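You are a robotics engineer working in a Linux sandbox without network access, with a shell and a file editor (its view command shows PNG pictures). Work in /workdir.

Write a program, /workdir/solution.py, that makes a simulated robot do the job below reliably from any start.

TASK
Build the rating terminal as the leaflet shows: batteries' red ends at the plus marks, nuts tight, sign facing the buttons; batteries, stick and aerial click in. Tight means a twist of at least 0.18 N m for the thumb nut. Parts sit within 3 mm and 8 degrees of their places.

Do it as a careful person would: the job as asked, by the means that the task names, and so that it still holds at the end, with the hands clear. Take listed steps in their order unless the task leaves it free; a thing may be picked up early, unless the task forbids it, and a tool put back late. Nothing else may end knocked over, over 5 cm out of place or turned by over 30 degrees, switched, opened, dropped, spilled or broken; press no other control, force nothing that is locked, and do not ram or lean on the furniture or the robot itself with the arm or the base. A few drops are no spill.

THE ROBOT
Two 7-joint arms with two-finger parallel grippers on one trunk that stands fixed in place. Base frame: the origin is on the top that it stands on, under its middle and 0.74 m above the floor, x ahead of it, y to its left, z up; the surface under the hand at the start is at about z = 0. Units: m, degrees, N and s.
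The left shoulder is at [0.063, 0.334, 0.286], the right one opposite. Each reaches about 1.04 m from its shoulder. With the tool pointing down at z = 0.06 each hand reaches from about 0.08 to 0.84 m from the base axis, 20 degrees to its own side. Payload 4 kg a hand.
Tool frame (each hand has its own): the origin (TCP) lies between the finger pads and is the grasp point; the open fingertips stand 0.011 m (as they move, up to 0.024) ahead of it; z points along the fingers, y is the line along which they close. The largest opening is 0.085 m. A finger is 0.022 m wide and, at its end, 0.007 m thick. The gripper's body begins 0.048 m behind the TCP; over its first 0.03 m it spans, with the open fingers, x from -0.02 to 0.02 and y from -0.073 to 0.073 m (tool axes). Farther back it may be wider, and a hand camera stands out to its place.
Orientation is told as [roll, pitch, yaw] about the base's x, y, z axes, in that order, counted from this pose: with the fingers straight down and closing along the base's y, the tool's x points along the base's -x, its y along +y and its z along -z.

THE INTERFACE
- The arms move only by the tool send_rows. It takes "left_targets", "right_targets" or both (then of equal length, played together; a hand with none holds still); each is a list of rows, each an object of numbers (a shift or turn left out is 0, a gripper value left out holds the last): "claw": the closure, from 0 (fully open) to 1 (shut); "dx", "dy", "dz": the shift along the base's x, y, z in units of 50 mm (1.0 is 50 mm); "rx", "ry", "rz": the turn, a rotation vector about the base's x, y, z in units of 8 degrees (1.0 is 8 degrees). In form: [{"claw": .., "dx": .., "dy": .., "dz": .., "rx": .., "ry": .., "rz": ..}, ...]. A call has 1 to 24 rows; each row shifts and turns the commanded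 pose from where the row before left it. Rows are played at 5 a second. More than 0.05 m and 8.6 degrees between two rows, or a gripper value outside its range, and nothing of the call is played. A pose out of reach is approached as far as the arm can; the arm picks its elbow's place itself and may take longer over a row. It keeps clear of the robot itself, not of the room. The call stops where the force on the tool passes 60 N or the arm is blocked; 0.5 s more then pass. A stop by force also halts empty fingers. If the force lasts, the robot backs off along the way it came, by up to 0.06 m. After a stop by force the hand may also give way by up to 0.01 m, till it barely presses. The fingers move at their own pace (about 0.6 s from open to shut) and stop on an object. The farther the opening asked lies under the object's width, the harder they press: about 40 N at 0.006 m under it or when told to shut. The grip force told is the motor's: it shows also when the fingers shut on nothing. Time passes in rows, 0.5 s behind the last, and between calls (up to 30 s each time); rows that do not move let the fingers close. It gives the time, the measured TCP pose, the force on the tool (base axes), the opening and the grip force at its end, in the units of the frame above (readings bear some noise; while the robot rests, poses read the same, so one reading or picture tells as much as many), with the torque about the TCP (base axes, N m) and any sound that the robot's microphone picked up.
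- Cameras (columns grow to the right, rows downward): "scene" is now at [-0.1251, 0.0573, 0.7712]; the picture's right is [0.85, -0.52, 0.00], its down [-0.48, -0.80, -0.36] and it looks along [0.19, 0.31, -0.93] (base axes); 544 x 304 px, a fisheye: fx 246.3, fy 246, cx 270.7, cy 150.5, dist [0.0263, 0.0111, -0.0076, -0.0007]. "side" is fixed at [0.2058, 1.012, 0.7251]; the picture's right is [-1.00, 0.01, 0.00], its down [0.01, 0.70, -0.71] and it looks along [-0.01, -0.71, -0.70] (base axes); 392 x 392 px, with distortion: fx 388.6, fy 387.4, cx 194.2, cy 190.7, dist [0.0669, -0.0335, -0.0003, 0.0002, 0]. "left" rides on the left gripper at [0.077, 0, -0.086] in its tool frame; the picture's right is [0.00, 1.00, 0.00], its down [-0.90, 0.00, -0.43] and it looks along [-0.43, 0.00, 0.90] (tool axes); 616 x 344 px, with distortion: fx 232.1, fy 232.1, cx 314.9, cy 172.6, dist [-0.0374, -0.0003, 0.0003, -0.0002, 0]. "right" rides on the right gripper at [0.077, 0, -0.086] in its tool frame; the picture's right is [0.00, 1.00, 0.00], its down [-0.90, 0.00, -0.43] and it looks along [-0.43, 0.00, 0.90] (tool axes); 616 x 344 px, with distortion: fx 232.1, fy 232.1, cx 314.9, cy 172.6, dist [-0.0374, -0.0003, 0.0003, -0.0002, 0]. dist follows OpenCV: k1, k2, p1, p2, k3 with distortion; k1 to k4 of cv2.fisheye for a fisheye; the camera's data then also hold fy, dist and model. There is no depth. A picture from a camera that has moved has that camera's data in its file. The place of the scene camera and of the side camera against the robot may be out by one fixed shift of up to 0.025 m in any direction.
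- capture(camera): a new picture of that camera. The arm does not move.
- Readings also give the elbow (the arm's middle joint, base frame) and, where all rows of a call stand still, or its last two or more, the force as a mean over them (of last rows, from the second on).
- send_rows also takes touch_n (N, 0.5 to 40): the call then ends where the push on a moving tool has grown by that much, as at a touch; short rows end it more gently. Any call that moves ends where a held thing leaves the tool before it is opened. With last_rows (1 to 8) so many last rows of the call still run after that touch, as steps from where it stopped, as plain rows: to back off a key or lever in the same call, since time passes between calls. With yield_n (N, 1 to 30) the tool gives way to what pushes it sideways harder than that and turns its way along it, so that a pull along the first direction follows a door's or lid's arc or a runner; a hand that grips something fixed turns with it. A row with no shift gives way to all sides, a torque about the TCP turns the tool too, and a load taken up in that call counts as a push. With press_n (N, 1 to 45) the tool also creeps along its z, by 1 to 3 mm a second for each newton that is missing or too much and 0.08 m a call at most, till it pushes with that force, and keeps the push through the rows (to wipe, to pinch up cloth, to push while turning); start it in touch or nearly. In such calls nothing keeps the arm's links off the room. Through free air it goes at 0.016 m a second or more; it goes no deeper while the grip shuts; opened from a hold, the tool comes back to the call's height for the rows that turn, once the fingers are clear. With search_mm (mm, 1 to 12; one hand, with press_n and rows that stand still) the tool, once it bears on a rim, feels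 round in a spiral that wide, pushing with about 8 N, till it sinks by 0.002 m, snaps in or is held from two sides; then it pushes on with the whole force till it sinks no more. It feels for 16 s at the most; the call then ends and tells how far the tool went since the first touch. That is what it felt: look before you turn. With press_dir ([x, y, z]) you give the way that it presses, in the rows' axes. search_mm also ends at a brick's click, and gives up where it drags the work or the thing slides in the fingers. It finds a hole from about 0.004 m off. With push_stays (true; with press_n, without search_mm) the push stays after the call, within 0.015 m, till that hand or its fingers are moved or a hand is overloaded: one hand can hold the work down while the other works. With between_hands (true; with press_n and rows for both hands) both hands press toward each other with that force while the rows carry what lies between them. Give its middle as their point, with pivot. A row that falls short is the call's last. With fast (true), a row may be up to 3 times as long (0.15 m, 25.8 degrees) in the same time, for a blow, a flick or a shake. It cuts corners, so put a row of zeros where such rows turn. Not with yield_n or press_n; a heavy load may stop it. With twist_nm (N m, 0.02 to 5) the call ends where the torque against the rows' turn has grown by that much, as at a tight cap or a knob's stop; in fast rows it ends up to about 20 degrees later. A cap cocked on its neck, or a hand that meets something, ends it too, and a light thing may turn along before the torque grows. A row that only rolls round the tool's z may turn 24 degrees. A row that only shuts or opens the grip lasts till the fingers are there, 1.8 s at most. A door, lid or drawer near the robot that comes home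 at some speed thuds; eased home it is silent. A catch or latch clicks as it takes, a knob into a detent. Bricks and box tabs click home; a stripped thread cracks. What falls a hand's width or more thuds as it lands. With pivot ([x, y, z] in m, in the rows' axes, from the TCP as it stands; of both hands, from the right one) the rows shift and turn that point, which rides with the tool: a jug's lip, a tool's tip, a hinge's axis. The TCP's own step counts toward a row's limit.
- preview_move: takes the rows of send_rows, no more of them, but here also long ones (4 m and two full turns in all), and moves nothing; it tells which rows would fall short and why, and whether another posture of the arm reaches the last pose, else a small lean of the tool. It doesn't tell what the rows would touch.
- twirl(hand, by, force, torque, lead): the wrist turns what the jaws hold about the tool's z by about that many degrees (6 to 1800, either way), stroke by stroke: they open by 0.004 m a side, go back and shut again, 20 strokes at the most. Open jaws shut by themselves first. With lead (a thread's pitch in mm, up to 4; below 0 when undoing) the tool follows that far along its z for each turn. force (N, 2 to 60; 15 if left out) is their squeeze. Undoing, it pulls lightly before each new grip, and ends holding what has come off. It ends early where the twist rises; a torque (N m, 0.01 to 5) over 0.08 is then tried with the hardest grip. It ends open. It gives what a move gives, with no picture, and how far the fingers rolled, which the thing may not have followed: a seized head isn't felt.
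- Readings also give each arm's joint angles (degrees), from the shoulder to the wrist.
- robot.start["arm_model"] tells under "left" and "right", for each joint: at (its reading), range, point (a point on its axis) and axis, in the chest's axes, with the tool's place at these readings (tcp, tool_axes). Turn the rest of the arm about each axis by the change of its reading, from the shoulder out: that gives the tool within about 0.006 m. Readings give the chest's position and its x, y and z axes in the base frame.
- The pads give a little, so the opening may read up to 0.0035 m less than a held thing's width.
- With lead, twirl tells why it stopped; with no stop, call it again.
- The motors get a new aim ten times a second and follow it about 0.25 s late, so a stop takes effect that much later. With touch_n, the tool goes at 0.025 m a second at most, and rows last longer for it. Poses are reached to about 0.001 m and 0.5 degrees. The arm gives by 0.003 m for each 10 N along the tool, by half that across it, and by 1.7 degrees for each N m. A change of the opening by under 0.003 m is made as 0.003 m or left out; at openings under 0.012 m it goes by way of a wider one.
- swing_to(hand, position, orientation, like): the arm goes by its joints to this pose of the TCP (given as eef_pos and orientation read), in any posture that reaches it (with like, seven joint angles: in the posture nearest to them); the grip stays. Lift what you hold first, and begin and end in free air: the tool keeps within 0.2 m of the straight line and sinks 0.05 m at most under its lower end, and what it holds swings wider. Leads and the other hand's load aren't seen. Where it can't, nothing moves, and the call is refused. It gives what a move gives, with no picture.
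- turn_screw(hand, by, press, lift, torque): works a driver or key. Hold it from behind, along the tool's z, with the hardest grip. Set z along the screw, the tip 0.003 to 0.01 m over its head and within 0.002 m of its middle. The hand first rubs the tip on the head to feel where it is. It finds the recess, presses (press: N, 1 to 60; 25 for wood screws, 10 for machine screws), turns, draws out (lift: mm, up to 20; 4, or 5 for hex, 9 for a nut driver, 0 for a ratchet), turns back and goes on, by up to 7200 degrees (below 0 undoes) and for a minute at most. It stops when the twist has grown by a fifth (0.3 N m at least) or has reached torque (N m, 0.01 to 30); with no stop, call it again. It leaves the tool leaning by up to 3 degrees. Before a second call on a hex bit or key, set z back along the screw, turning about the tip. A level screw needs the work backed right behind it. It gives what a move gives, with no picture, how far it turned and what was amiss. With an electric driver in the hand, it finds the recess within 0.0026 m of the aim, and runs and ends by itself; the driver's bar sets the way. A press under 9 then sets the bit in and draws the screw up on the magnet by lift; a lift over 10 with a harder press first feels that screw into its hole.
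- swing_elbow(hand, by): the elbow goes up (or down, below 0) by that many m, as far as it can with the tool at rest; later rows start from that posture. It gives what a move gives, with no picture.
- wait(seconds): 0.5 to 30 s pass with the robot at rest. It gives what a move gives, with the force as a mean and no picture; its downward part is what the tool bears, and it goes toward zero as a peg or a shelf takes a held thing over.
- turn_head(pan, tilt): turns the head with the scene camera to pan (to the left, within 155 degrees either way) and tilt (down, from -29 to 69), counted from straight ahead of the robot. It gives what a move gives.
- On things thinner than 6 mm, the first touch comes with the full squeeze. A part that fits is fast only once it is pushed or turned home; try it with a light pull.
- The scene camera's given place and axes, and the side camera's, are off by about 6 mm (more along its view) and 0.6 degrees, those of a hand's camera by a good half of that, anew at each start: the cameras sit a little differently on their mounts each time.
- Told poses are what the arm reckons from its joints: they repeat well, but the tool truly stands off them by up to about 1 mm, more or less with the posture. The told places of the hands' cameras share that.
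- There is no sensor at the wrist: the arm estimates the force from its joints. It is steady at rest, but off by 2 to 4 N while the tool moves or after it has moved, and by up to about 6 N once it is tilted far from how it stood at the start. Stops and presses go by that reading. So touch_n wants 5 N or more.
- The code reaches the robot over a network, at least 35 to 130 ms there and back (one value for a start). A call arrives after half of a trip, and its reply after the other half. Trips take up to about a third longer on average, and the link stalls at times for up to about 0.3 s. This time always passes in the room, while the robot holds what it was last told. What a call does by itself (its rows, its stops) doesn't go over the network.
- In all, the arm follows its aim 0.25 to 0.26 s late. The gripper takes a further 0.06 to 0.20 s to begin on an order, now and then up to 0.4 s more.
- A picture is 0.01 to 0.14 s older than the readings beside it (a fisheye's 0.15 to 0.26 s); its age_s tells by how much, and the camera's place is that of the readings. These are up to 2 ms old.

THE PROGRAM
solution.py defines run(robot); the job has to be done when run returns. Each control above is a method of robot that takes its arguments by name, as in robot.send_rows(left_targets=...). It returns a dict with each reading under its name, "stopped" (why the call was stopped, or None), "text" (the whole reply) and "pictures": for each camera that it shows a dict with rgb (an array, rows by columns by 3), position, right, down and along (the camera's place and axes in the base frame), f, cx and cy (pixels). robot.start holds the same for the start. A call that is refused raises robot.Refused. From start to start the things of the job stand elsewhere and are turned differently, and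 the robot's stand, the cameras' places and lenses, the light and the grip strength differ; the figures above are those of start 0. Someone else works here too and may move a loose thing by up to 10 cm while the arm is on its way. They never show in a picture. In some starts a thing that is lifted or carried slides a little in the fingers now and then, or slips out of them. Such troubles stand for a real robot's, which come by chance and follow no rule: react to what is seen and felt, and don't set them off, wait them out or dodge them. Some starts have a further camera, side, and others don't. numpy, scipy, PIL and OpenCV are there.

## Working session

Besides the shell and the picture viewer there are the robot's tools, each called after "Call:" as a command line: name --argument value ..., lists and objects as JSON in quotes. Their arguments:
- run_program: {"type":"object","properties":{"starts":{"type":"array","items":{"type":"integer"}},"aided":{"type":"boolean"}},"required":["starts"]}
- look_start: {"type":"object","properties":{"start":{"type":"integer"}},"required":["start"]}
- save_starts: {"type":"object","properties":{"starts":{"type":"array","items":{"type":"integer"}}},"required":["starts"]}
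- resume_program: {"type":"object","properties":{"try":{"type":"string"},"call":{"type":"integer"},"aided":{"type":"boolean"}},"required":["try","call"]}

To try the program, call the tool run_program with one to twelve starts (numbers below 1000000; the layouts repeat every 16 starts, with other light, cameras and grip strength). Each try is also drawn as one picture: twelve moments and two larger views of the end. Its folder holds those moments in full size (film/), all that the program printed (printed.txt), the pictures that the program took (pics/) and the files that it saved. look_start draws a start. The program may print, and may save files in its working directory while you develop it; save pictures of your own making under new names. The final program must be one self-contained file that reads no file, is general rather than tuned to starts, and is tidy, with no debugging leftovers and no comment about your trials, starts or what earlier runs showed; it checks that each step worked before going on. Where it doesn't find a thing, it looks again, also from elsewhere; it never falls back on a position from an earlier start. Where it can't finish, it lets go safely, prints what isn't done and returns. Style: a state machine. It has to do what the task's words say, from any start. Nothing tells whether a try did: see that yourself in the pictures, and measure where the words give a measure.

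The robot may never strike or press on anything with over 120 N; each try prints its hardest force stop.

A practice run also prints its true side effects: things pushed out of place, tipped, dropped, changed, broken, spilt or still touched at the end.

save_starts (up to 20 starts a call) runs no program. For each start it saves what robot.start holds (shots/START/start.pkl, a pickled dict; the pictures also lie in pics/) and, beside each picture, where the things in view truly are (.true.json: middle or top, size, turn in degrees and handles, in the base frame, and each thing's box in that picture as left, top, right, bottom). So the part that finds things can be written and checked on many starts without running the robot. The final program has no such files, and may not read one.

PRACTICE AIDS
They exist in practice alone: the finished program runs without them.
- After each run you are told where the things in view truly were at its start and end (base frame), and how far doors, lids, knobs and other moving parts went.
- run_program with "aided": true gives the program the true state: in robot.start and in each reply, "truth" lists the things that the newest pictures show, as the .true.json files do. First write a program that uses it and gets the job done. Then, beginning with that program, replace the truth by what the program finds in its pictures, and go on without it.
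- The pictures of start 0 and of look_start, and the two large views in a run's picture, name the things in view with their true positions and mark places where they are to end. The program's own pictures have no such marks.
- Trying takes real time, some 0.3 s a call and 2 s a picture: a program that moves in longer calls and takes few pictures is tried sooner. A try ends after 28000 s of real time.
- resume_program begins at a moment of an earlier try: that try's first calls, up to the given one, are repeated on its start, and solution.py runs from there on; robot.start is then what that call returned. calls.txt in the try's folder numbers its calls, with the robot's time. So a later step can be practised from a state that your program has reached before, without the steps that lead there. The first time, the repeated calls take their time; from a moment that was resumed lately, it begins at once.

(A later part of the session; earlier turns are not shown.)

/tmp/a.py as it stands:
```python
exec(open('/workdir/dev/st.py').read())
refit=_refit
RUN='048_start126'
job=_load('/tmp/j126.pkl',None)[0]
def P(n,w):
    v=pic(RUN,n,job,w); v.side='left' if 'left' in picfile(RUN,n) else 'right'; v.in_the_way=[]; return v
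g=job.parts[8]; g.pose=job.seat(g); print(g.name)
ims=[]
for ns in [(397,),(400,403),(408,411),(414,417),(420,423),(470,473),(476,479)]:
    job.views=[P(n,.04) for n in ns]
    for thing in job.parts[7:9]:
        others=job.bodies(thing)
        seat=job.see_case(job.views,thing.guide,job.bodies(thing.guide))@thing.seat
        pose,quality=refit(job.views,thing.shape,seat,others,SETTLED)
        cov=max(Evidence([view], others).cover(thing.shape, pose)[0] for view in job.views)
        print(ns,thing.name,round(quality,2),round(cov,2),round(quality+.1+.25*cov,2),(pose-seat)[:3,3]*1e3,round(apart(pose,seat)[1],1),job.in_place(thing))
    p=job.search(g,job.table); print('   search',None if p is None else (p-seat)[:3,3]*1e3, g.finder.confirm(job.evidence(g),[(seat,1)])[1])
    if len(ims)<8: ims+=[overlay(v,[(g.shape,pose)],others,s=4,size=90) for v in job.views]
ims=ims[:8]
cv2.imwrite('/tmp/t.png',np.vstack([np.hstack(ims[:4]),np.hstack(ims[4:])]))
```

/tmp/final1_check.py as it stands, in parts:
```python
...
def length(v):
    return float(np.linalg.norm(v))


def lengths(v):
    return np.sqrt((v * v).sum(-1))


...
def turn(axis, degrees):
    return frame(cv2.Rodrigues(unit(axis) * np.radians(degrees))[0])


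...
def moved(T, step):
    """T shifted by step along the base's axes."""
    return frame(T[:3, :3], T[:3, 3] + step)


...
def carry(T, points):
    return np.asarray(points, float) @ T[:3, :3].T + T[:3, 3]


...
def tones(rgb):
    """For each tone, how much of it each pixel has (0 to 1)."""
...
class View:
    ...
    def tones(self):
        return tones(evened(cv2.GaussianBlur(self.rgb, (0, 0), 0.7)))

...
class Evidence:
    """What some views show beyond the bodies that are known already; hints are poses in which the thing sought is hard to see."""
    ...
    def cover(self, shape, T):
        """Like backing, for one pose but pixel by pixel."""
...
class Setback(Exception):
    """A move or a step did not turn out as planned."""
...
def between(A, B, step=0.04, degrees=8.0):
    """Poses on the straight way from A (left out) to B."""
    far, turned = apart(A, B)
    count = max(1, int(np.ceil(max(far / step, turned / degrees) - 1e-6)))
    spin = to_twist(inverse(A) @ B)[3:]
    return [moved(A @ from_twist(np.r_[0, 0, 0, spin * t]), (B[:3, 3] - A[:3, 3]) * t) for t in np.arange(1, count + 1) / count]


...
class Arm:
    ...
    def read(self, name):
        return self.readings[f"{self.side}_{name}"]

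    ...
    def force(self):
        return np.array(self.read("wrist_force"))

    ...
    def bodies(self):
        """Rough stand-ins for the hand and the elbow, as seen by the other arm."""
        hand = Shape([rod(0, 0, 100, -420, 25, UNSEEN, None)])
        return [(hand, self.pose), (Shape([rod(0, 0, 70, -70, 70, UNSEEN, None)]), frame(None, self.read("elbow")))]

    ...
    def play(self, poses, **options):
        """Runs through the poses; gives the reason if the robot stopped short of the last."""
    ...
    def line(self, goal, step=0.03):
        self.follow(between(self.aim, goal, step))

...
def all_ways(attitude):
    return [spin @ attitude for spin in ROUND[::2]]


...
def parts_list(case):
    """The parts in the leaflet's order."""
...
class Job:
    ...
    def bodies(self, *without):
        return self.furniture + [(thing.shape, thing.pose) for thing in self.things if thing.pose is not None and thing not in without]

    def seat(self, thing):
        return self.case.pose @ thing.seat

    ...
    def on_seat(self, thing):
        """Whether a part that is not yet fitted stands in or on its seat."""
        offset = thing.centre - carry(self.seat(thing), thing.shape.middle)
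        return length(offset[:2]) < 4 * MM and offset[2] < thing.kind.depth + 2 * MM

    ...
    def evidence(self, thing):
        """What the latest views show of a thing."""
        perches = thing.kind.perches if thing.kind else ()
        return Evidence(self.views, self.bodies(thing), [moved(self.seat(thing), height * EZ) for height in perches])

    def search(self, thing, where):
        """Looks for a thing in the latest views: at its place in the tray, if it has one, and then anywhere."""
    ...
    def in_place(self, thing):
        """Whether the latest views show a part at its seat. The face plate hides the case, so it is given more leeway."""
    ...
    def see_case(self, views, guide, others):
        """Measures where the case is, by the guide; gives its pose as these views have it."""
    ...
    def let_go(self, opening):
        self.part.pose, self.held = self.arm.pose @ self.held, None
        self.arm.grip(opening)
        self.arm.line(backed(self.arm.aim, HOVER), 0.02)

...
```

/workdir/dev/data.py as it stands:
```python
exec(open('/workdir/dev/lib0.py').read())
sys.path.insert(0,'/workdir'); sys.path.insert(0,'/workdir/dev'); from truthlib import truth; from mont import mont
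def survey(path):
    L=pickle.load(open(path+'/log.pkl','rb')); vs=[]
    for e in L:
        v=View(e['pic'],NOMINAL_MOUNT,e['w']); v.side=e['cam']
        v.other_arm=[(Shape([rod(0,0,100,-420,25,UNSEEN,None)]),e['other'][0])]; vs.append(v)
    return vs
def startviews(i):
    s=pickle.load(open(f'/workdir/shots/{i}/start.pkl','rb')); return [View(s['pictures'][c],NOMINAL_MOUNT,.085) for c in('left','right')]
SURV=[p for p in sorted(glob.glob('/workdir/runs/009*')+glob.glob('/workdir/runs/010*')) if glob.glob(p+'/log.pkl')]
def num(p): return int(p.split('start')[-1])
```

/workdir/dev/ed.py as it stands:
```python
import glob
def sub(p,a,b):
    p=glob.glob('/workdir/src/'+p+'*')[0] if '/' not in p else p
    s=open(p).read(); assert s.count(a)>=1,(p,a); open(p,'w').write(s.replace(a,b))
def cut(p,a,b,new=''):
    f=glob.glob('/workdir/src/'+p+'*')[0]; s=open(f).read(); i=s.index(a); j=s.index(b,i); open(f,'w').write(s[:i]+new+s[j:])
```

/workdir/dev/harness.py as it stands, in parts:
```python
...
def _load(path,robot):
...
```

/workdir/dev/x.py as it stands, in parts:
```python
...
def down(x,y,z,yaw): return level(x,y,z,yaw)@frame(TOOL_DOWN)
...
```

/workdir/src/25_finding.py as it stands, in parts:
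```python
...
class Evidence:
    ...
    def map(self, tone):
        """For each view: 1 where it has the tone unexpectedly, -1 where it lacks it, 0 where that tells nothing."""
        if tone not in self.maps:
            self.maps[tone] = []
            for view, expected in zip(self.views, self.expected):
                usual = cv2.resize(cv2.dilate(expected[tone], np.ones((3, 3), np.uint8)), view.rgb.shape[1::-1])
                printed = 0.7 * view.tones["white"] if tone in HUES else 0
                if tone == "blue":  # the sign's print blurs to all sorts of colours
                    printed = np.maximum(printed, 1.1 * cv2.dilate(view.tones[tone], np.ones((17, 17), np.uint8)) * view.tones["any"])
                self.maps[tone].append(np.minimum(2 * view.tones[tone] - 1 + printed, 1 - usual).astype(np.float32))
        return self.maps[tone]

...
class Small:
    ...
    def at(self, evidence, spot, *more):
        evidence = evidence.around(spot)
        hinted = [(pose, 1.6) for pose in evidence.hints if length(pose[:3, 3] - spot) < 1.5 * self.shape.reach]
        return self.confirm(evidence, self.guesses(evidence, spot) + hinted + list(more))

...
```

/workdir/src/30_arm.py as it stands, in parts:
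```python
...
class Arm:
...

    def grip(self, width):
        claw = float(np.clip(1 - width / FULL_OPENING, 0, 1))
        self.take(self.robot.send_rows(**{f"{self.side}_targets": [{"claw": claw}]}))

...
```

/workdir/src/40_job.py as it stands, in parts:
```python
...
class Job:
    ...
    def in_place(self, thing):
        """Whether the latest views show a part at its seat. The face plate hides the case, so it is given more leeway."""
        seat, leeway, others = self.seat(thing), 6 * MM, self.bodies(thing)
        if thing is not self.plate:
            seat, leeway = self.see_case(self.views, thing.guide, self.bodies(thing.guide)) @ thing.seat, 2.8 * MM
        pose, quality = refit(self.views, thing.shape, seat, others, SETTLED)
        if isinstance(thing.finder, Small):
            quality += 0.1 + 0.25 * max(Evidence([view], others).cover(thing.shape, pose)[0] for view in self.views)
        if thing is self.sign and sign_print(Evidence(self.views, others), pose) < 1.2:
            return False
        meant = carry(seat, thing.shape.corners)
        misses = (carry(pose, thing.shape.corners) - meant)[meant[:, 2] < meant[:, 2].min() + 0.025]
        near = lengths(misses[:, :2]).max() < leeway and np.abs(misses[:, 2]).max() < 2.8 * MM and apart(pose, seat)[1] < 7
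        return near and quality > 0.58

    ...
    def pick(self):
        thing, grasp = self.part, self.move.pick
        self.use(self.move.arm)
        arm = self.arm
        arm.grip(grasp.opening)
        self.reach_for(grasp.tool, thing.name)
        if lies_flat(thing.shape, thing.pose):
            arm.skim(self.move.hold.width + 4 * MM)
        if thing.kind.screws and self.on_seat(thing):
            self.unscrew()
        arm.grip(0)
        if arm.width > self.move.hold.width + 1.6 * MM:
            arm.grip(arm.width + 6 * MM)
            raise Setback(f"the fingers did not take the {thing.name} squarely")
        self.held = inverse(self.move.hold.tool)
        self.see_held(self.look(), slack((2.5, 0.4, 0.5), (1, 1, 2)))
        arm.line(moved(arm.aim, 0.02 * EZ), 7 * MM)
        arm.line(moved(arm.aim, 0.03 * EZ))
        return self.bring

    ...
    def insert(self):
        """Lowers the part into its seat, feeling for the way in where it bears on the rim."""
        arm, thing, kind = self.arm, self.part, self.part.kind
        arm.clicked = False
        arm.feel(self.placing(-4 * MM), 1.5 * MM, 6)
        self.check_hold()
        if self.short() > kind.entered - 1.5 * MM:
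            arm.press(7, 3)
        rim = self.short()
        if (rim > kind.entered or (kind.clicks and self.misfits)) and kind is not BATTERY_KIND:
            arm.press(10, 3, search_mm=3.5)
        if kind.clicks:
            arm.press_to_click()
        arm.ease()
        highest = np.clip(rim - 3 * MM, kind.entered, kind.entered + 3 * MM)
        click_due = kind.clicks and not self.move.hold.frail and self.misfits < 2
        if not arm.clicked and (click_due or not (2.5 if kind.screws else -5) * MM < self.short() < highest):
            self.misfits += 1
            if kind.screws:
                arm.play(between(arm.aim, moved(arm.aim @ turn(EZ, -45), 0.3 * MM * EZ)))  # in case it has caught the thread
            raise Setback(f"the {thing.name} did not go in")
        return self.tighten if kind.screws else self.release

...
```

View /tmp/t.png

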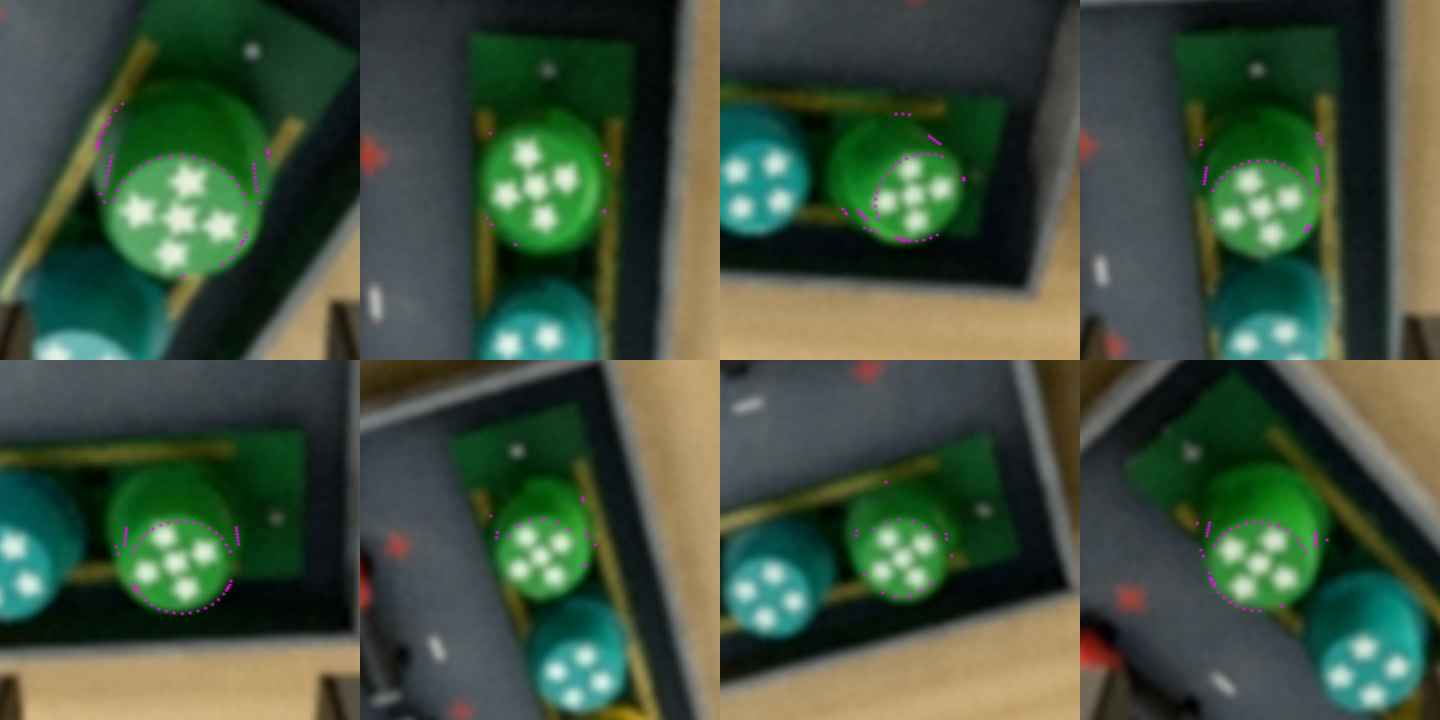

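```bash
cd /workdir && sed -n 1,215p src/20_vision.py; grep -n "PAINTS *=" -A4 src/*.py; sed -n 38,46p src/15_models.py
```

```text
# --------------------------------------------------------------------------- pictures

HUES = {"red": (0, 15, 0.5), "orange": (27, 12, 0.66), "yellow": (53, 13, 0.64), "green": (124, 39, 0.2),
        "teal": (182, 19, 0.4), "blue": (223, 17, 0.38), "purple": (297, 47, 0.3)}  # hue, spread, least saturation


def ramp(x, middle, spread):
    return np.clip(0.5 + (x - middle) / (2 * spread), 0, 1)


def evened(rgb):
    """The picture with the colour cast and the exposure that make the table's wood look as usual."""
    hue, saturation, value = np.moveaxis(cv2.cvtColor(rgb[::4, ::4].copy(), cv2.COLOR_RGB2HSV), -1, 0)
    wood = rgb[::4, ::4][(hue > 20) & (hue < 55) & (saturation > 0.22) & (saturation < 0.6) & (value > 70)]
    if len(wood) < 400:
        return rgb
    gains = (WOOD / np.median(wood, 0)).astype(np.float32)
    return rgb * gains.mean() * (gains / gains.mean()) ** 0.7


def tones(rgb):
    """For each tone, how much of it each pixel has (0 to 1)."""
    hue, saturation, value = np.moveaxis(cv2.cvtColor(rgb, cv2.COLOR_RGB2HSV), -1, 0)
    chroma = saturation * value
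    despite_sheen = saturation + np.maximum(chroma - 95, 0) / 250
    shares = {}
    for name, (middle, spread, least) in HUES.items():
        vivid = ramp(chroma, 75 * least + 6, 8)
        if name == "purple":  # it gets very dark between the fingers
            vivid = np.maximum(vivid, ramp(chroma, 10, 4) * ramp(saturation, 0.65, 0.1))
        shares[name] = ramp(-np.abs(wrap(hue - middle)), -spread, 3) * vivid
        if name in ("orange", "yellow"):  # shaded wood in their glow looks like them, but paler
            purest = cv2.dilate(cv2.blur(np.minimum(despite_sheen, 1) * shares[name], (3, 3)), np.ones((21, 21), np.uint8))
            least = np.maximum(least, (purest - 0.13) * ramp(-value, -185, 20))
        shares[name] *= ramp(despite_sheen, least, 0.07)
    shares["wood"] = ramp(-np.abs(hue - 38), -24, 4) * ramp(saturation, 0.2, 0.07)
    plain = ramp(-chroma, -42, 10)
    around = cv2.morphologyEx(value, cv2.MORPH_CLOSE, np.ones((61, 61), np.uint8))
    shares["black"] = plain * ramp(-value / np.clip(around, 80, 150), -0.6, 0.15)
    shares["white"] = ramp(-saturation, -0.22, 0.07) * ramp(value, 172, 22)
    shares["grey"] = (1 - shares["wood"]) * (1 - shares["white"]) * (1 - shares["green"])
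    shares["any"] = 1 - shares["wood"]
    return shares


class View:
    """A hand camera's picture, with the tool's pose and the grip's opening at that moment."""

    def __init__(self, picture, mount, width, offset=(0, 0, 0)):
        self.rgb = picture["rgb"].astype(np.float32)
        self.f = np.array([picture["f"], picture.get("fy", picture["f"])])
        self.centre = np.array([picture["cx"], picture["cy"]])
        self.dist = np.r_[picture.get("dist", []), np.zeros(5)][:5]
        told = np.column_stack([picture["right"], picture["down"], picture["along"]])
        self.told = frame(Rotation.from_matrix(told).as_matrix(), picture["position"]) @ inverse(NOMINAL_MOUNT)
        self.mount, self.width, self.offset = mount, width, offset
        self.fingers, self.in_the_way = finger_shape(width), []

    def tones(self):
        return tones(evened(cv2.GaussianBlur(self.rgb, (0, 0), 0.7)))

    @property
    def tool(self):
        return moved(self.told, self.offset)

    @property
    def hiding(self):
        return [(self.fingers, self.tool)] + self.in_the_way

    @property
    def camera(self):
        return self.tool @ self.mount

    @property
    def eye(self):
        return self.camera[:3, 3]

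    def warp(self, xy):
        k1, k2, p1, p2, k3 = self.dist
        x, y = xy[..., 0], xy[..., 1]
        rr = np.minimum(x * x + y * y, 4.0)
        gain = 1 + rr * (k1 + rr * (k2 + rr * k3))
        return np.stack([x * gain + 2 * p1 * x * y + p2 * (rr + 2 * x * x),
                         y * gain + p1 * (rr + 2 * y * y) + 2 * p2 * x * y], -1)

    def project(self, points):
        q = carry(inverse(self.camera), points)
        pixels = self.warp(q[..., :2] / np.maximum(q[..., 2:], 1e-4)) * self.f + self.centre
        return np.where(q[..., 2:] > 0.01, pixels, -1e3)

    def rays(self, pixels):
        target = (np.asarray(pixels, float) - self.centre) / self.f
        xy = target.copy()
        for _ in range(7):
            xy += target - self.warp(xy)
        return unit(np.concatenate([xy, np.ones_like(xy[..., :1])], -1)) @ self.camera[:3, :3].T

    def inside(self, pixels, margin):
        return np.all((pixels > margin) & (pixels < np.array(self.rgb.shape[1::-1]) - 1 - margin), -1)

    def sample(self, pixels):
        pixels = np.asarray(pixels, np.float32)
        return cv2.remap(self.rgb, pixels[..., 0], pixels[..., 1], cv2.INTER_CUBIC, borderMode=cv2.BORDER_REPLICATE)


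def unshaded(colours, paints):
    """Rows of colours with most of the light and shade of each row's paint taken out."""
    return colours - 0.8 * (colours * paints[:, None]).sum(2, keepdims=True) * paints[:, None]


class Edges:
    """The edges of a body that a view should show, and where the picture has them."""

    BESIDE = np.array([-2.2, -0.6, 0.6, 2.2])

    def __init__(self, view, shape, T, others):
        self.view, self.shape = view, shape
        eye = carry(inverse(T), view.eye)
        spacing = 2.0 ** np.round(np.log2(length(eye - shape.middle) * shape.reach ** 0.33 * 0.032))
        points, tangents = shape.outline(eye, spacing)
        world = carry(T, points)
        pixels = view.project(world)
        along = view.project(world + 1e-4 * tangents @ T[:3, :3].T) - pixels
        sight = lengths(world - view.eye)
        keep = np.flatnonzero(view.inside(pixels, 4) & (lengths(along) * sight > 0.25e-4 * view.f[0]))
        bodies = [(shape, T)] + others
        keep = keep[cast(bodies, view.eye, unit(world[keep] - view.eye))[0] > sight[keep] - 0.4 * MM]
        normals = unit(along[keep]) @ np.array([[0, 1.0], [-1, 0]])
        beside = pixels[keep, None] + self.BESIDE[:, None] * normals[:, None]
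        _, colours, owners = cast(bodies, view.eye, view.rays(beside.reshape(-1, 2)))
        colours, owners = colours.reshape(-1, 4, 3), owners.reshape(-1, 4)
        own = (owners == 0) & (shape.reach < 0.06)
        crease = own.all(1) & (lengths(unit(colours[:, 1]) - unit(colours[:, 2])) < 1e-3)
        vivid = np.ptp(colours, axis=2) * own * ~crease[:, None]
        paints = unit(colours[np.arange(len(keep)), vivid.argmax(1)]) * (vivid.max(1, keepdims=True) > 50)
        colours = unshaded(colours, paints)
        colours[crease] *= 250 / lengths(colours[crease]).max(1)[:, None, None]
        step = colours[:, 2] - colours[:, 1]
        clutter = lengths(colours[:, 0] - colours[:, 1]) + lengths(colours[:, 3] - colours[:, 2])
        unsure = np.isin(owners, unseen(bodies)).any(1)
        good = (lengths(step) > 25) & (clutter < 0.4 * lengths(step)) & ~unsure
        self.index = keep[good]
        self.points, self.normals, self.step, self.paints = points[self.index], normals[good], step[good], paints[good]
        self.crease, self.weights = crease[good, None], np.minimum(lengths(self.step), 120) / 120
        self.found, self.strength = np.zeros((len(self.points), 2)), np.zeros(len(self.points))

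    def seek(self, T, span):
        """Looks up to span pixels to either side of each edge for the matching step in colour."""
        if not len(self.points):
            return
        offsets = np.arange(-span - 2.5, span + 2.6, 0.5)
        pixels = self.view.project(carry(T, self.points))
        line = pixels[:, None] + offsets[:, None] * self.normals[:, None]
        along = 0.8 * self.normals[:, None, ::-1] * (1, -1)
        profile = unshaded((self.view.sample(line - along) + self.view.sample(line + along)) / 2, self.paints)
        slope = gaussian_filter1d(profile, 1.3, axis=1, order=1)[:, 3:-3] * 2
        offsets, size = offsets[3:-3], lengths(slope)
        agree = self.agreement(slope)
        peak = np.zeros(size.shape, bool)
        peak[:, 1:-1] = (size[:, 1:-1] >= size[:, :-2]) & (size[:, 1:-1] > size[:, 2:])
        score = np.sqrt(np.where(self.crease, np.minimum(size, 12), size)) * agree * peak * np.exp(-0.5 * (offsets / (0.9 * span)) ** 2)
        rows, best = np.arange(len(size)), np.clip(score.argmax(1), 1, size.shape[1] - 2)
        a, b, c = (size[rows, best + k] for k in (-1, 0, 1))
        offset = offsets[best] + 0.25 * np.clip((a - c) / np.minimum(a - 2 * b + c, -1e-6), -1, 1)
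        self.found = pixels + offset[:, None] * self.normals
        self.strength = np.clip((b - 2.0) / 10.0, 0, 1) * agree[rows, best] * (score[rows, best] > 0)

    def support(self, T, shifts):
        """For each shift of the body: the weight of the edges that lie on a sharp and matching step in colour."""
        if not len(self.points):
            return np.zeros(len(shifts))
        pixels = self.view.project(carry(T, self.points)[:, None] + shifts)
        before, step, after = np.diff([unshaded(self.view.sample(pixels + offset * self.normals[:, None]), self.paints)
                                       for offset in (-4.8, -1.6, 1.6, 4.8)], axis=0)
        size = lengths(step)
        sharpness = np.clip((size - np.maximum(lengths(before), lengths(after))) / (0.5 * size + 8), 0, 1)
        return self.weights @ (sharpness * self.agreement(step))

    def agreement(self, steps):
        """For rows of steps in colour: how well they agree with the one expected at each edge."""
        return np.where(self.crease, 1.0, np.clip(0.35 + np.einsum("nkc,nc->nk", steps, unit(self.step)) / (lengths(steps) + 1e-6), 0, 1))

    def misses(self, T):
        return ((self.view.project(carry(T, self.points)) - self.found) * self.normals).sum(1)

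    def slopes(self, T, about):
        """How the misses change as the body is twisted in the frame `about`."""
        world = carry(T, self.points)
        base = self.view.project(world)
        pull = np.stack([((self.view.project(world + 1e-6 * axis) - base) * self.normals).sum(1) / 1e-6
                         for axis in about[:3, :3].T], 1)
        return np.hstack([pull, np.cross(carry(inverse(about), world), pull)])

    def equations(self, T, slopes, span, tool_slack):
        """Normal equations [H | g] of the misses.

        They allow for the told tool pose and the body's seeming size to be a little off, and for glare eating into dark things.
        """
        misses = self.misses(T)
        weights = self.strength * np.maximum(1 - (misses / (0.6 * span + 0.3)) ** 2, 0) ** 2
        of_tool = self.slopes(T, self.view.tool)
        sight = (carry(T, self.shape.middle) - self.view.eye) @ self.view.tool[:3, :3]
        glare = 0.4 * np.sign(self.step.sum(1)) * ~self.crease[:, 0]
        J = np.column_stack([of_tool * tool_slack, of_tool[:, :3] @ sight * MM / self.shape.reach, glare, slopes, misses])
        G = J.T @ (J * weights[:, None])
        return (G[8:, 8:] - G[8:, :8] @ np.linalg.solve(G[:8, :8] + np.eye(8), G[:8, 8:]))[:-1]

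    def tally(self, T):
        """The weight of the edges that were found in their place, and that of all."""
        near = np.clip(1.6 - np.abs(self.misses(T)), 0, 1) * np.minimum(3 * self.strength, 1)
        return np.array([self.weights @ near, self.weights.sum()])


def slack(mm, degrees):
src/15_models.py:8:PAINTS = {"red": (200, 38, 30), "orange": (230, 120, 20), "yellow": (230, 200, 35), "teal": (22, 150, 160),
src/15_models.py-9-          "green": (35, 155, 55), "purple": (105, 38, 165), "blue": (25, 78, 180), "black": BLACK}
src/15_models.py-10-BUTTON_COLOURS = ("red", "orange", "yellow", "teal", "green")
src/15_models.py-11-SIDES = (-1, 1)
src/15_models.py-12-BAYS, BAY_Y, MARK_X, MARK_Y = (-67, 0, 67), 36, 20, 16

def board_shape():
    solids = [box(0, 0, 236, 42, 0, BOARD_TOP, (35, 130, 60), "all", [(side * 110, 0, 2.95) for side in SIDES])]
    solids += [rod(k * BUTTON_PITCH, 0, 8.9, BOARD_TOP, 12, (55, 55, 60), "all", 4.1) for k in range(-2, 3)]
    for side in SIDES:
        solids += [box((k - 1.5) * BUTTON_PITCH, side * 11.1, 9, 6, BOARD_TOP, 4, (50, 52, 55), "top") for k in range(4)]
        solids.append(patch(0, side * 17, 200, 3, BOARD_TOP, (175, 165, 70)))
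    return Shape(solids)
```

```bash
cd /workdir && cat > /tmp/e.py <<'EOF'
exec(open('dev/ed.py').read())
sub('25','''            for view, expected in zip(self.views, self.expected):
                usual = cv2.resize(cv2.dilate(expected[tone], np.ones((3, 3), np.uint8)), view.rgb.shape[1::-1])
                printed = 0.7 * view.tones["white"] if tone in HUES else 0
''','''            for index, (view, expected) in enumerate(zip(self.views, self.expected)):
                usual = cv2.resize(cv2.dilate(expected[tone], np.ones((3, 3), np.uint8)), view.rgb.shape[1::-1])
                printed = 0.7 * view.tones["white"] if tone in HUES else 0
                if tone == "green":  # on the green board, the green button shows by its white stars
                    usual *= 1 - cv2.dilate(np.clip(3 * self.map("white")[index], 0, 1), np.ones((11, 11), np.uint8))
''')
EOF
python /tmp/e.py; python /tmp/a.py | grep -v teal
cat > /tmp/b.py <<'EOF'
exec(open('/workdir/dev/st.py').read())
refit=_refit
for d in sorted(glob.glob('runs/047_*')+glob.glob('runs/046_*'))[int(sys.argv[1])::2]:
    out=[]
    for f in sorted(glob.glob(d+'/states/*choose*')):
        job=_load(f,None)[0]
        n=sum(t.fitted for t in job.parts); g=job.parts[8]
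        if n not in (7,8,9) or not job.views: continue
        if min(length(v.eye-job.seat(g)[:3,3]) for v in job.views)>.33: continue
        others=job.bodies(g)
        try: seat=job.see_case(job.views,g.guide,job.bodies(g.guide))@g.seat
        except Setback: continue
        pose,q=refit(job.views,g.shape,seat,others,SETTLED)
        cov=max(Evidence([view], others).cover(g.shape, pose)[0] for view in job.views)
        p=job.search(g,job.table&(lengths(GRID[...,:2]-seat[:2,3])<.13)) if 1 else None
        out.append(f"{'P' if g.fitted else 'a'}{len(job.views)} q{q:.2f} c{cov:.2f} {'T' if job.in_place(g) else 'F'} s{'-' if p is None else round(length((p-seat)[:3,3])*1e3)}")
    print(d[5:],' | '.join(out),flush=True)
EOF
(python /tmp/b.py 0 > /tmp/b0 & python /tmp/b.py 1 > /tmp/b1; wait); cat /tmp/b0 /tmp/b1
```

```text
green button
(397,) green button 0.7 0.43 0.91 [-0.11 -1.27 -0.73] 0.2 True
   search [-1.3   1.77 -8.59] 0.5566626119791311
(400, 403) green button 0.55 0.59 0.8 [ 0.16 -0.06  2.24] 2.3 False
   search [ 3.2   5.72 -0.05] 0.5778315619126382
(408, 411) green button 0.42 0.55 0.66 [-0.12 -0.89  2.48] 0.4 True
   search [ 4.72 -1.59 -0.77] 0.4819893739725071
(414, 417) green button 0.41 0.59 0.66 [0.09 0.57 0.18] 0.5 True
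   search [  3.18 -12.51  17.24] 0.5306713815588805
(420, 423) green button 0.53 0.53 0.76 [-0.1   0.1   1.22] 1.2 True
   search [-12.8    6.27   9.67] 0.5142032495934951
(470, 473) green button 0.52 0.53 0.75 [-0.92  0.17  0.42] 1.1 True
   search [-1.9   9.78 -8.33] 0.5300400880797416
(476, 479) green button 0.52 0.66 0.78 [-0.13 -0.14  0.51] 0.5 True
   search [-1.21  4.79 -0.69] 0.4675225326818568
046_start100 a1 q0.19 c-0.39 F s- | a1 q0.58 c-0.31 F s- | P1 q0.76 c0.43 T s2 | P2 q0.58 c0.60 T s4
046_start103 a1 q0.48 c-0.45 F s- | a1 q0.70 c-0.29 T s- | P1 q0.82 c0.43 T s9 | P2 q0.75 c0.55 T s5
046_start89 a1 q0.53 c-0.35 F s- | a1 q0.58 c-0.34 T s- | P1 q0.72 c0.42 T s9 | P2 q0.54 c0.45 T s4
046_start92 a1 q0.38 c-0.49 F s- | a1 q0.66 c-0.26 T s- | P1 q0.54 c0.47 T s25 | P2 q0.66 c0.51 T s9
046_start96 a1 q0.55 c-0.60 F s- | a1 q0.51 c-0.36 F s- | P1 q0.80 c0.44 T s2 | P2 q0.77 c0.62 T s5
046_start98 a1 q0.24 c-0.39 F s- | a1 q0.66 c-0.34 T s- | P1 q0.80 c0.46 T s7 | P2 q0.69 c0.61 T s1
047_start101 a1 q0.13 c-0.47 F s- | a1 q0.21 c-0.60 F s- | P1 q0.71 c0.40 T s10 | P2 q0.56 c0.53 T s7
047_start105 a1 q0.55 c-0.33 F s- | a1 q0.50 c-0.28 F s- | P1 q0.78 c0.45 T s10 | P2 q0.72 c0.49 T s13
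047_start107 a1 q0.40 c-0.39 F s- | a1 q0.31 c-0.36 F s- | P1 q0.78 c0.46 T s9 | P2 q0.51 c0.59 T s17
047_start109 a1 q0.20 c-0.42 F s- | a1 q0.49 c-0.34 F s- | P1 q0.82 c0.42 T s2 | P2 q0.60 c0.49 T s2
047_start111 a1 q0.15 c-0.43 F s- | a2 q0.00 c0.00 F s- | a1 q0.42 c-0.33 F s- | P1 q0.75 c0.44 T s2 | P2 q0.61 c0.51 T s5
047_start122 a1 q0.31 c-0.53 F s- | a1 q0.59 c-0.27 T s- | P1 q0.58 c0.45 T s2 | P2 q0.71 c0.53 T s6
046_start102 a1 q0.20 c-0.49 F s- | a1 q0.40 c-0.67 F s- | P1 q0.75 c0.45 T s12 | P2 q0.59 c0.55 T s1
046_start88 a1 q0.17 c-0.48 F s- | a1 q0.55 c-0.33 F s- | P1 q0.63 c0.44 T s9 | P2 q0.52 c0.61 T s5
046_start90 
046_start95 a1 q0.42 c-0.39 F s- | a1 q0.51 c-0.31 F s- | P1 q0.74 c0.44 T s4 | P2 q0.53 c0.51 T s9
046_start97 a1 q0.17 c-0.43 F s- | a1 q0.55 c-0.31 F s- | P1 q0.84 c0.44 T s3 | P2 q0.70 c0.52 T s1
046_start99 a1 q0.32 c-0.46 F s- | a1 q0.55 c-0.28 F s- | P1 q0.78 c0.43 T s13 | P2 q0.72 c0.53 T s4
047_start104 a1 q0.28 c-0.43 F s- | a1 q0.53 c-0.33 F s- | P1 q0.64 c0.42 T s2 | P2 q0.70 c0.56 T s1
047_start106 a1 q0.19 c-0.60 F s- | a1 q0.66 c-0.28 T s- | P1 q0.62 c0.42 T s10 | P2 q0.65 c0.50 T s7
047_start108 a1 q0.31 c-0.51 F s- | a1 q0.69 c-0.27 T s- | P1 q0.45 c0.48 T s9 | P2 q0.66 c0.58 T s13
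047_start110 a1 q0.27 c-0.43 F s- | a1 q0.52 c-0.32 F s- | P1 q0.58 c0.41 T s9 | P2 q0.52 c0.52 T s5
047_start116 a1 q0.25 c-0.44 F s- | a1 q0.46 c-0.35 F s- | P1 q0.87 c0.43 T s9 | P2 q0.61 c0.62 T s2
047_start124 a1 q0.40 c-0.50 F s- | a1 q0.68 c-0.25 T s- | P1 q0.47 c0.44 T s27 | P2 q0.66 c0.56 T s13
```

```bash
cd /workdir && sed -n 1,100p src/35_parts.py
```

```text
# --------------------------------------------------------------------------- the parts and how to hold them

HOVER = 0.055
ROUND = [turn(EZ, degrees) for degrees in range(0, 360, 15)]
PITCHES = (0, -15, 15, -30, 30, -45, 45)

Hold = collections.namedtuple("Hold", "tool width cost frail", defaults=[False])  # a frail hold is no good for pushing
Grasp = collections.namedtuple("Grasp", "tool spin opening cost")
Move = collections.namedtuple("Move", "arm hold pick place goal cost")


@dataclasses.dataclass
class Kind:
    """What is known of a sort of part."""

    finder: object
    holds: list
    spins: list  # the turns that leave it as it was
    rests: list  # the attitudes in which it may be put down on the way
    depth: float  # how far it goes down from the rim of its seat
    entered: float = 3.5 * MM  # it has found its way in when it stands less than this above its seat
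    clicks: bool = False
    screws: bool = False
    perches: tuple = ()  # the heights above its seat at which it may come to rest among things of its own colour
    in_hand: bool = False  # its only hold is the one that it was measured to be in


def holds(point, width, depths, azimuths=(0,), side=0, pitches=PITCHES, cost=0.0):
    """Tool poses in a part's frame that grip it at point, coming from above or turned by `side` about the closing axis.

    The fingers' foremost corner passes the point by one of the depths, and sideways by 3 at least; sizes are in mm.
    """
    found = []
    for azimuth, pitch, (rank, depth) in itertools.product(azimuths, pitches, enumerate(depths)):
        lean = np.sign(pitch)
        corner = pointing(np.multiply(point, MM), azimuth, side) @ shift(-lean * max(3, 11 - 0.3 * abs(pitch)) * MM, 0, depth * MM)
        tool = corner @ turn(EY, pitch) @ shift(lean * 11 * MM, 0, -fingertip(width * MM))
        found.append(Hold(tool, width * MM, cost + 0.8 * rank + (pitch / 45) ** 2))
    return found


def crosswise(heights, width, depths, azimuths=(0,), pitches=(0, -45, 45)):
    """The holds that suit a part while it lies: square to its length at one of the heights, or aslant to stand it up."""
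    return [hold._replace(frail=True) for (rank, z), side in itertools.product(enumerate(heights), SIDES)
            for hold in holds((0, 0, z), width, depths, azimuths, 90 * side, pitches, 2 + rank)]


def endwise(shape, depths, cost, spins=ROUND[:1], pitches=(0,)):
    """The holds that close on the two ends of a part, with the fingers in the middle or to one side."""
    return [hold._replace(tool=frame(None, shape.middle) @ spin @ turn(EX, 90) @ hold.tool)
            for spin, aside in itertools.product(spins, (0, -1, 1))
            for hold in holds((7 * aside, 0, 0), (shape.hi - shape.lo)[2] / MM, depths, (0, 180), 0, pitches, cost + abs(aside))]


def all_ways(attitude):
    return [spin @ attitude for spin in ROUND[::2]]


def button_kind(paint):
    finder = Small(button_shape(paint), [(EX, 0, 1, 7), (EX, 0, 0.97), (EX, 14, 0.92), (EX, 27, 0.95), (EX, 101, 0.92), (EX, 180, 0.92)])
    grips = holds((0, 0, 19), 28, (7, 3)) + holds((0, 0, 8.5), 34.4, (6,), side=180, cost=1)
    return Kind(finder, grips, ROUND, ROUND[:1] + all_ways(turn(EX, 101)), 7 * MM)


LAID, ON_EDGE = (all_ways(turn(axis, 90)) + all_ways(turn(axis, -90)) for axis in (EX, EY))
STICK_HOME, AERIAL_HOME, SIGN_HOME = shift(-0.09, 0.075, 0.004), shift(0.09, 0.075, 0.012), shift(0, 0.085, 0.012)
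TRAY_FINDER = Flat(TRAY, "grey", [0], slack((6, 6, 0.3), (0.1, 0.1, 3)),
                   contents=[(STICK, STICK_HOME), (AERIAL, AERIAL_HOME), (SIGN, SIGN_HOME)])
CASE_FINDER = Flat(CASE, "grey", [0], slack((6, 6, 0.3), (0.1, 0.1, 3)))
BOARD_KIND = Kind(Flat(BOARD, "green", [0.014, 0], slack((6, 6, 2), (2, 1, 3)), BUTTON_PITCH * MM),
                  [hold for azimuth in range(0, 180, 30) for hold in holds((0, 0, 8), 17.8, [3.5], [azimuth], cost=abs(azimuth - 90) / 45)],
                  ROUND[::12], ROUND[:12:2], 9.6 * MM)
PLATE_KIND = Kind(Flat(PLATE, "white", [0.014, PLATE_SEAT * MM, 0], slack((6, 6, 2), (3, 3, 3))),
                  holds((0, BLOCK_Y, 13), 18, [6.5], (0, 180)), ROUND[:1], ROUND[::2], 18 * MM)
BATTERY_KIND = Kind(Small(BATTERY, [(EX, 90, 1), (EX, 73, 0.95), (EX, 107, 0.95), (EX, 0, 0.94), (EX, 180, 0.94)]),
                    holds((0, 0, 0), 14, (5.5, 3.5), side=90) + holds((0, 0, 0), 14, (5.5, 3.5), side=-90)
                    + endwise(BATTERY, [5.5], 4, pitches=(0, -30, 30)) + endwise(BATTERY, [0], 6),
                    ROUND, LAID[:12], 7 * MM, 4.8 * MM, clicks=True, perches=(0, 3 * MM, 6 * MM))
NUT_KIND = Kind(Small(NUT, [(EX, 0, 1), (EX, 20, 0.94), (EX, 90, 0.95), (EX, 180, 0.92)]),
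                holds((0, 0, 0), 25.6, (5, 2)) + crosswise([2.4], 25.6, [7]) + endwise(NUT, [5], 2)
                + holds((0, 0, 2.4), 25.6, [2.5], side=180, cost=1),
                ROUND, ROUND[:1] + LAID[:12], 10 * MM, 8.1 * MM, screws=True)
STICK_KIND = Kind(Marked(STICK, [(EX, 0, 1, 8), (EX, 0, 0.95), (EX, 90, 0.94), (EY, 90, 0.94), (EX, 180, 0.9)], stick_plug),
                  holds((0, 0, 32), 8.6, (12, 7), (0, 180)) + holds((0, 0, 32), 17.4, (12, 3), (90, 270), cost=0.5)
                  + crosswise([29, 14, 38], 8.6, [6], (0, 180)) + crosswise([29, 14, 38], 17.4, [3], (90, 270))
                  + endwise(STICK, [3], 4, ROUND[::6]), ROUND[:1], ROUND[::2] + LAID + ON_EDGE, 7.2 * MM, 5.9 * MM, clicks=True)
AERIAL_KIND = Kind(Small(AERIAL, [(EX, 0, 1), (EX, 91, 0.95), (EX, 75, 0.9), (EX, 105, 0.9)]),
                   holds((0, 0, 21), 12.6, (9, 4.5)) + crosswise([22, 6, 38], 12.6, [5]) + endwise(AERIAL, [4], 5),
                   ROUND, ROUND[:1] + LAID[:12], 7 * MM, 4.5 * MM, clicks=True)
SIGN_KIND = Kind(Marked(SIGN, [(EX, 0, 1, 15), (EX, 0, 0.92), (EY, 90, 0.92), (EX, 90, 0.94), (EX, 70, 0.9), (EX, 20, 0.9)], sign_print),
                 holds((0, 0, 63), 4, [12], (0, 180)) + crosswise([38, 58, 18], 70, (8, 1.6), (90, 270))
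                 + endwise(SIGN, (8, 1.6), 3, ROUND[::12], (0, 45))
                 + crosswise([38], 70, [1.6], (90, 270), (-25, 25)) + endwise(SIGN, [1.6], 3, ROUND[::12], (-25, 25))
                 + [hold for side, z in itertools.product(SIDES, (55, 20))
                    for hold in holds((side * 20, 0, z), 4, [12], (0, 180), -90 * side, (-45, 0, 45), 2)],
                 ROUND[:1], LAID + ON_EDGE, 14 * MM, 8 * MM)
```

```bash
cd /workdir && cat > /tmp/e.py <<'EOF'
exec(open('dev/ed.py').read())
sub('25','''for pose in evidence.hints if length(pose[:3, 3] - spot) < 1.5 * self.shape.reach]''','''for pose in evidence.hints if length(carry(pose, self.shape.middle) - spot) < 1.5 * self.shape.reach]''')
sub('35','''ROUND[:1] + all_ways(turn(EX, 101)), 7 * MM)''','''ROUND[:1] + all_ways(turn(EX, 101)), 7 * MM, perches=(0,))''')
sub('40','''            quality += 0.1 + 0.25 * max(Evidence([view], others).cover(thing.shape, pose)[0] for view in self.views)
''','''            painted = max(Evidence([view], others).cover(thing.shape, pose)[0] for view in self.views)
            quality = quality + 0.1 + 0.25 * painted if painted > 0 else 0
''')
sub('30','''    def grip(self, width):
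''','''    def held_fast(self):
        """Lifts what is between the fingers a little, and tells whether it resists; if so, the hand goes back down."""
        start = self.aim
        for _ in range(4):
            self.play([moved(self.aim, 3 * MM * EZ)])
            if self.force[2] < -7:
                self.play(between(self.aim, start, 3 * MM))
                return True
        return False

    def grip(self, width):
''')
sub('40','''            raise Setback(f"the {thing.name} did not go in")
''','''            if not arm.held_fast():
                raise Setback(f"the {thing.name} did not go in")
''')
sub('40','''        arm.line(moved(arm.aim, 0.02 * EZ), 7 * MM)
''','''        if self.on_seat(thing) and arm.held_fast():
            self.let_go(grasp.opening)
            raise Setback(f"the {thing.name} sticks in its seat")
        arm.line(moved(arm.aim, 0.02 * EZ), 7 * MM)
''')
EOF
python /tmp/e.py; python /tmp/a.py | grep -v teal
cat > /tmp/b.py <<'EOF'
exec(open('/workdir/dev/st.py').read())
refit=_refit
for d in sorted(glob.glob('runs/047_*')+glob.glob('runs/046_*'))[int(sys.argv[1])::2]:
    out=[]
    for f in sorted(glob.glob(d+'/states/*choose*')+glob.glob(d+'/states/*finish*')):
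        job=_load(f,None)[0]
        for a,b in zip(job.things[2:],parts_list(job.case)): a.kind,a.finder,a.shape,a.home=b.kind,b.finder,b.shape,b.home
        n=sum(t.fitted for t in job.parts)
        if not job.views: continue
        ts=[job.parts[n-1]] if n in (5,6,7,8,9,15) else []
        if n==9 and job.parts[8].inspected: ts=job.parts[4:9]
        for g in ts:
            if min(length(v.eye-job.seat(g)[:3,3]) for v in job.views)>.4: continue
            others=job.bodies(g)
            try: seat=job.see_case(job.views,g.guide,job.bodies(g.guide))@g.seat
            except Setback: continue
            pose,q=refit(job.views,g.shape,seat,others,SETTLED)
            cov=max(Evidence([view], others).cover(g.shape, pose)[0] for view in job.views)
            s=''
            if g.name[0]=='g':
                p=job.search(g,job.table&(lengths(GRID[...,:2]-seat[:2,3])<.13)); s=f" s{'-' if p is None else round(length((p-seat)[:3,3])*1e3)}"
            out.append(f"{g.name[0]}{len(job.views)} {cov*100:.0f}{'' if job.in_place(g) else 'F'}{s}")
    print(d[5:],'|'.join(out),flush=True)
EOF
(python /tmp/b.py 0 > /tmp/b0 & python /tmp/b.py 1 > /tmp/b1; wait); cat /tmp/b0 /tmp/b1
```

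```text
green button
(397,) green button 0.7 0.43 0.91 [-0.11 -1.27 -0.73] 0.2 True
   search [-1.3   1.77 -8.59] 0.5566626119791311
(400, 403) green button 0.55 0.59 0.8 [ 0.16 -0.06  2.24] 2.3 False
   search [ 3.2   5.72 -0.05] 0.5778315619126382
(408, 411) green button 0.42 0.55 0.66 [-0.12 -0.89  2.48] 0.4 True
   search [ 4.72 -1.59 -0.77] 0.4819893739725071
(414, 417) green button 0.41 0.59 0.66 [0.09 0.57 0.18] 0.5 True
   search [  3.18 -12.51  17.24] 0.5306713815588805
(420, 423) green button 0.53 0.53 0.76 [-0.1   0.1   1.22] 1.2 True
   search [-12.8    6.27   9.67] 0.5142032495934951
(470, 473) green button 0.52 0.53 0.75 [-0.92  0.17  0.42] 1.1 True
   search [-1.9   9.78 -8.33] 0.5300400880797416
(476, 479) green button 0.52 0.66 0.78 [-0.13 -0.14  0.51] 0.5 True
   search [-1.21  4.79 -0.69] 0.4675225326818568
Still running in the background as job /tmp/bash_jobs.1000/7104de64adb1 (pid 7732).
```

```bash
cd /workdir && cat /tmp/b0 /tmp/b1; sed -i 's/^g=job.parts\[8\]/for a,b in zip(job.things[2:],parts_list(job.case)): a.kind,a.finder,a.shape,a.home=b.kind,b.finder,b.shape,b.home\ng=job.parts[8]/' /tmp/a.py; python /tmp/a.py | grep search
```

```text
046_start100 r1 74|o1 83|y1 -8F|t1 77|g1 43 s0|r2 59|o2 72|y2 81|t2 67|g2 60 s1|s2 95|s2 95|s2 95
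046_start103 r1 76|o1 86|y1 87|y2 82|t1 78|g1 43 s1|r2 63|o2 85|y2 86|t2 63|g2 55 s0|s2 93|s2 94|s2 94
046_start89 r1 71|r2 65|r2 75|r3 77|r2 79|r2 80|r2 79|r2 79|o1 65|y1 81|t1 58|g1 42 s0|r2 69|o2 85|y2 82|t2 54|g2 45 s1|s2 95|s2 49|s2 49
046_start92 r1 70|o1 85|y1 82|t1 73|g1 47 s33|r2 71|o2 85|y2 83|t2 60|g2 51 s1|s2 92|s2 93|s2 93
046_start96 r1 76|o1 86|y1 86|t1 77|g1 44 s1|r2 59|o2 71|y2 88|t2 67|g2 62 s1|s2 93|s2 92|s2 92
046_start98 r1 72|o1 84|y1 79|t1 70|g1 46 s1|r2 68|o2 83|y2 82|t2 47|g2 61 s0|s2 92|s2 93|s2 93
047_start101 r1 68|o1 76|y1 38|t1 -10F|g1 40 s1|r2 69|o2 84|y2 83|t2 48|g2 53 s6|s2 96|s2 51|s2 51
047_start105 r1 64|o1 92|y1 88|t1 77|g1 45 s0|r2 73|o2 82|y2 84|t2 62|g2 49 s1|s2 94|s2 63|s2 63
047_start107 r1 76|o1 86|y1 88|t1 76|g1 46 s0|r2 64|o2 85|y2 85|t2 64|g2 59 s2|s3 95|s3 92|s3 96|s2 94|s2 94
047_start109 r1 80|r2 89|o1 85|y1 63|t1 80|g1 42 s1|r2 78|o2 82|y2 82|t2 76|g2 49 s2|s2 97|s2 91|s2 91
047_start111 r1 69|o1 88|y1 62|y2 86|t1 75|g1 44 s1|r2 80|o2 84|y2 85|t2 72|g2 51 s0|s2 97|s2 94|s2 94
047_start122 r1 33|o1 87|y1 49|t1 74|g1 45 s3|r2 76|o2 87|y2 82|t2 61|g2 53 s1|s2 95|s2 93|s2 93
046_start102 r1 52|o1 87|y1 68|t1 17|g1 45 s1|r2 70|o2 87|y2 85|t2 51|g2 55 s1|s2 80|s2 64|s2 64
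046_start88 r1 81|o1 80|y1 64|t1 79|g1 44 s0|r2 73|o2 84|y2 88|t2 68|g2 61 s0|s2 95|s2 71|s2 71
046_start90 
046_start95 r1 72|o1 88|y1 86|t1 77|g1 44 s0|r2 71|o2 85|y2 86|t2 69|g2 51 s2|s2 95|s2 96|s2 96
046_start97 r1 78|o1 90|y1 37|t1 76|g1 44 s1|r2 75|o2 85|y2 85|t2 70|g2 52 s1|s2 85|s2 63|s2 63
046_start99 r1 77|o1 88|y1 84|t1 75|g1 43 s0|r2 68|o2 84|y2 85|t2 72|g2 53 s0|s2 96|s2 72|s2 72
047_start104 r1 74|o1 86|y1 85|t1 78|g1 42 s1|r2 66|o2 71|y2 85|t2 67|g2 56 s1|s2 94|s2 94|s2 94
047_start106 r1 40|o1 88|y1 41|t1 77|g1 42 s1|r2 70|o2 80|y2 81|t2 62|g2 50 s1|s1 51|s2 63|s2 63
047_start108 r1 71|o1 86|y1 79|t1 76|g1 48 s3|r2 71|o2 84|y2 84|t2 64|g2 58 s2|s2 78|s2 69F|s2 69F
047_start110 r1 78|r2 78|o1 89|y1 73|t1 74|g1 41 s1|r2 66|o2 80|y2 86|t2 70|g2 52 s0|s2 94|s2 94|s2 94
047_start116 r1 80|o1 85|y1 29|t1 77|g1 43 s0|r2 69|o2 78|y2 84|t2 75|g2 62 s1|s2 95|s2 70|s2 70
047_start124 r1 71|o1 83|y1 76|t1 74|g1 44 s1|r2 73|o2 86|y2 85|t2 64|g2 56 s2|s2 92|s2 94|s2 94
   search [ 0.01 -1.62 -0.1 ] 0.5566626119791311
   search [0.18 0.12 0.24] 0.5778315619126382
   search [-0.07  0.35  0.03] 0.4819893739725071
   search [0.04 0.8  0.13] 0.5306713815588805
   search [0.1  0.17 0.33] 0.5142032495934951
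   search [-0.75  0.54  0.03] 0.5300400880797416
   search [-0.47  0.29  0.07] 0.4675225326818568
```

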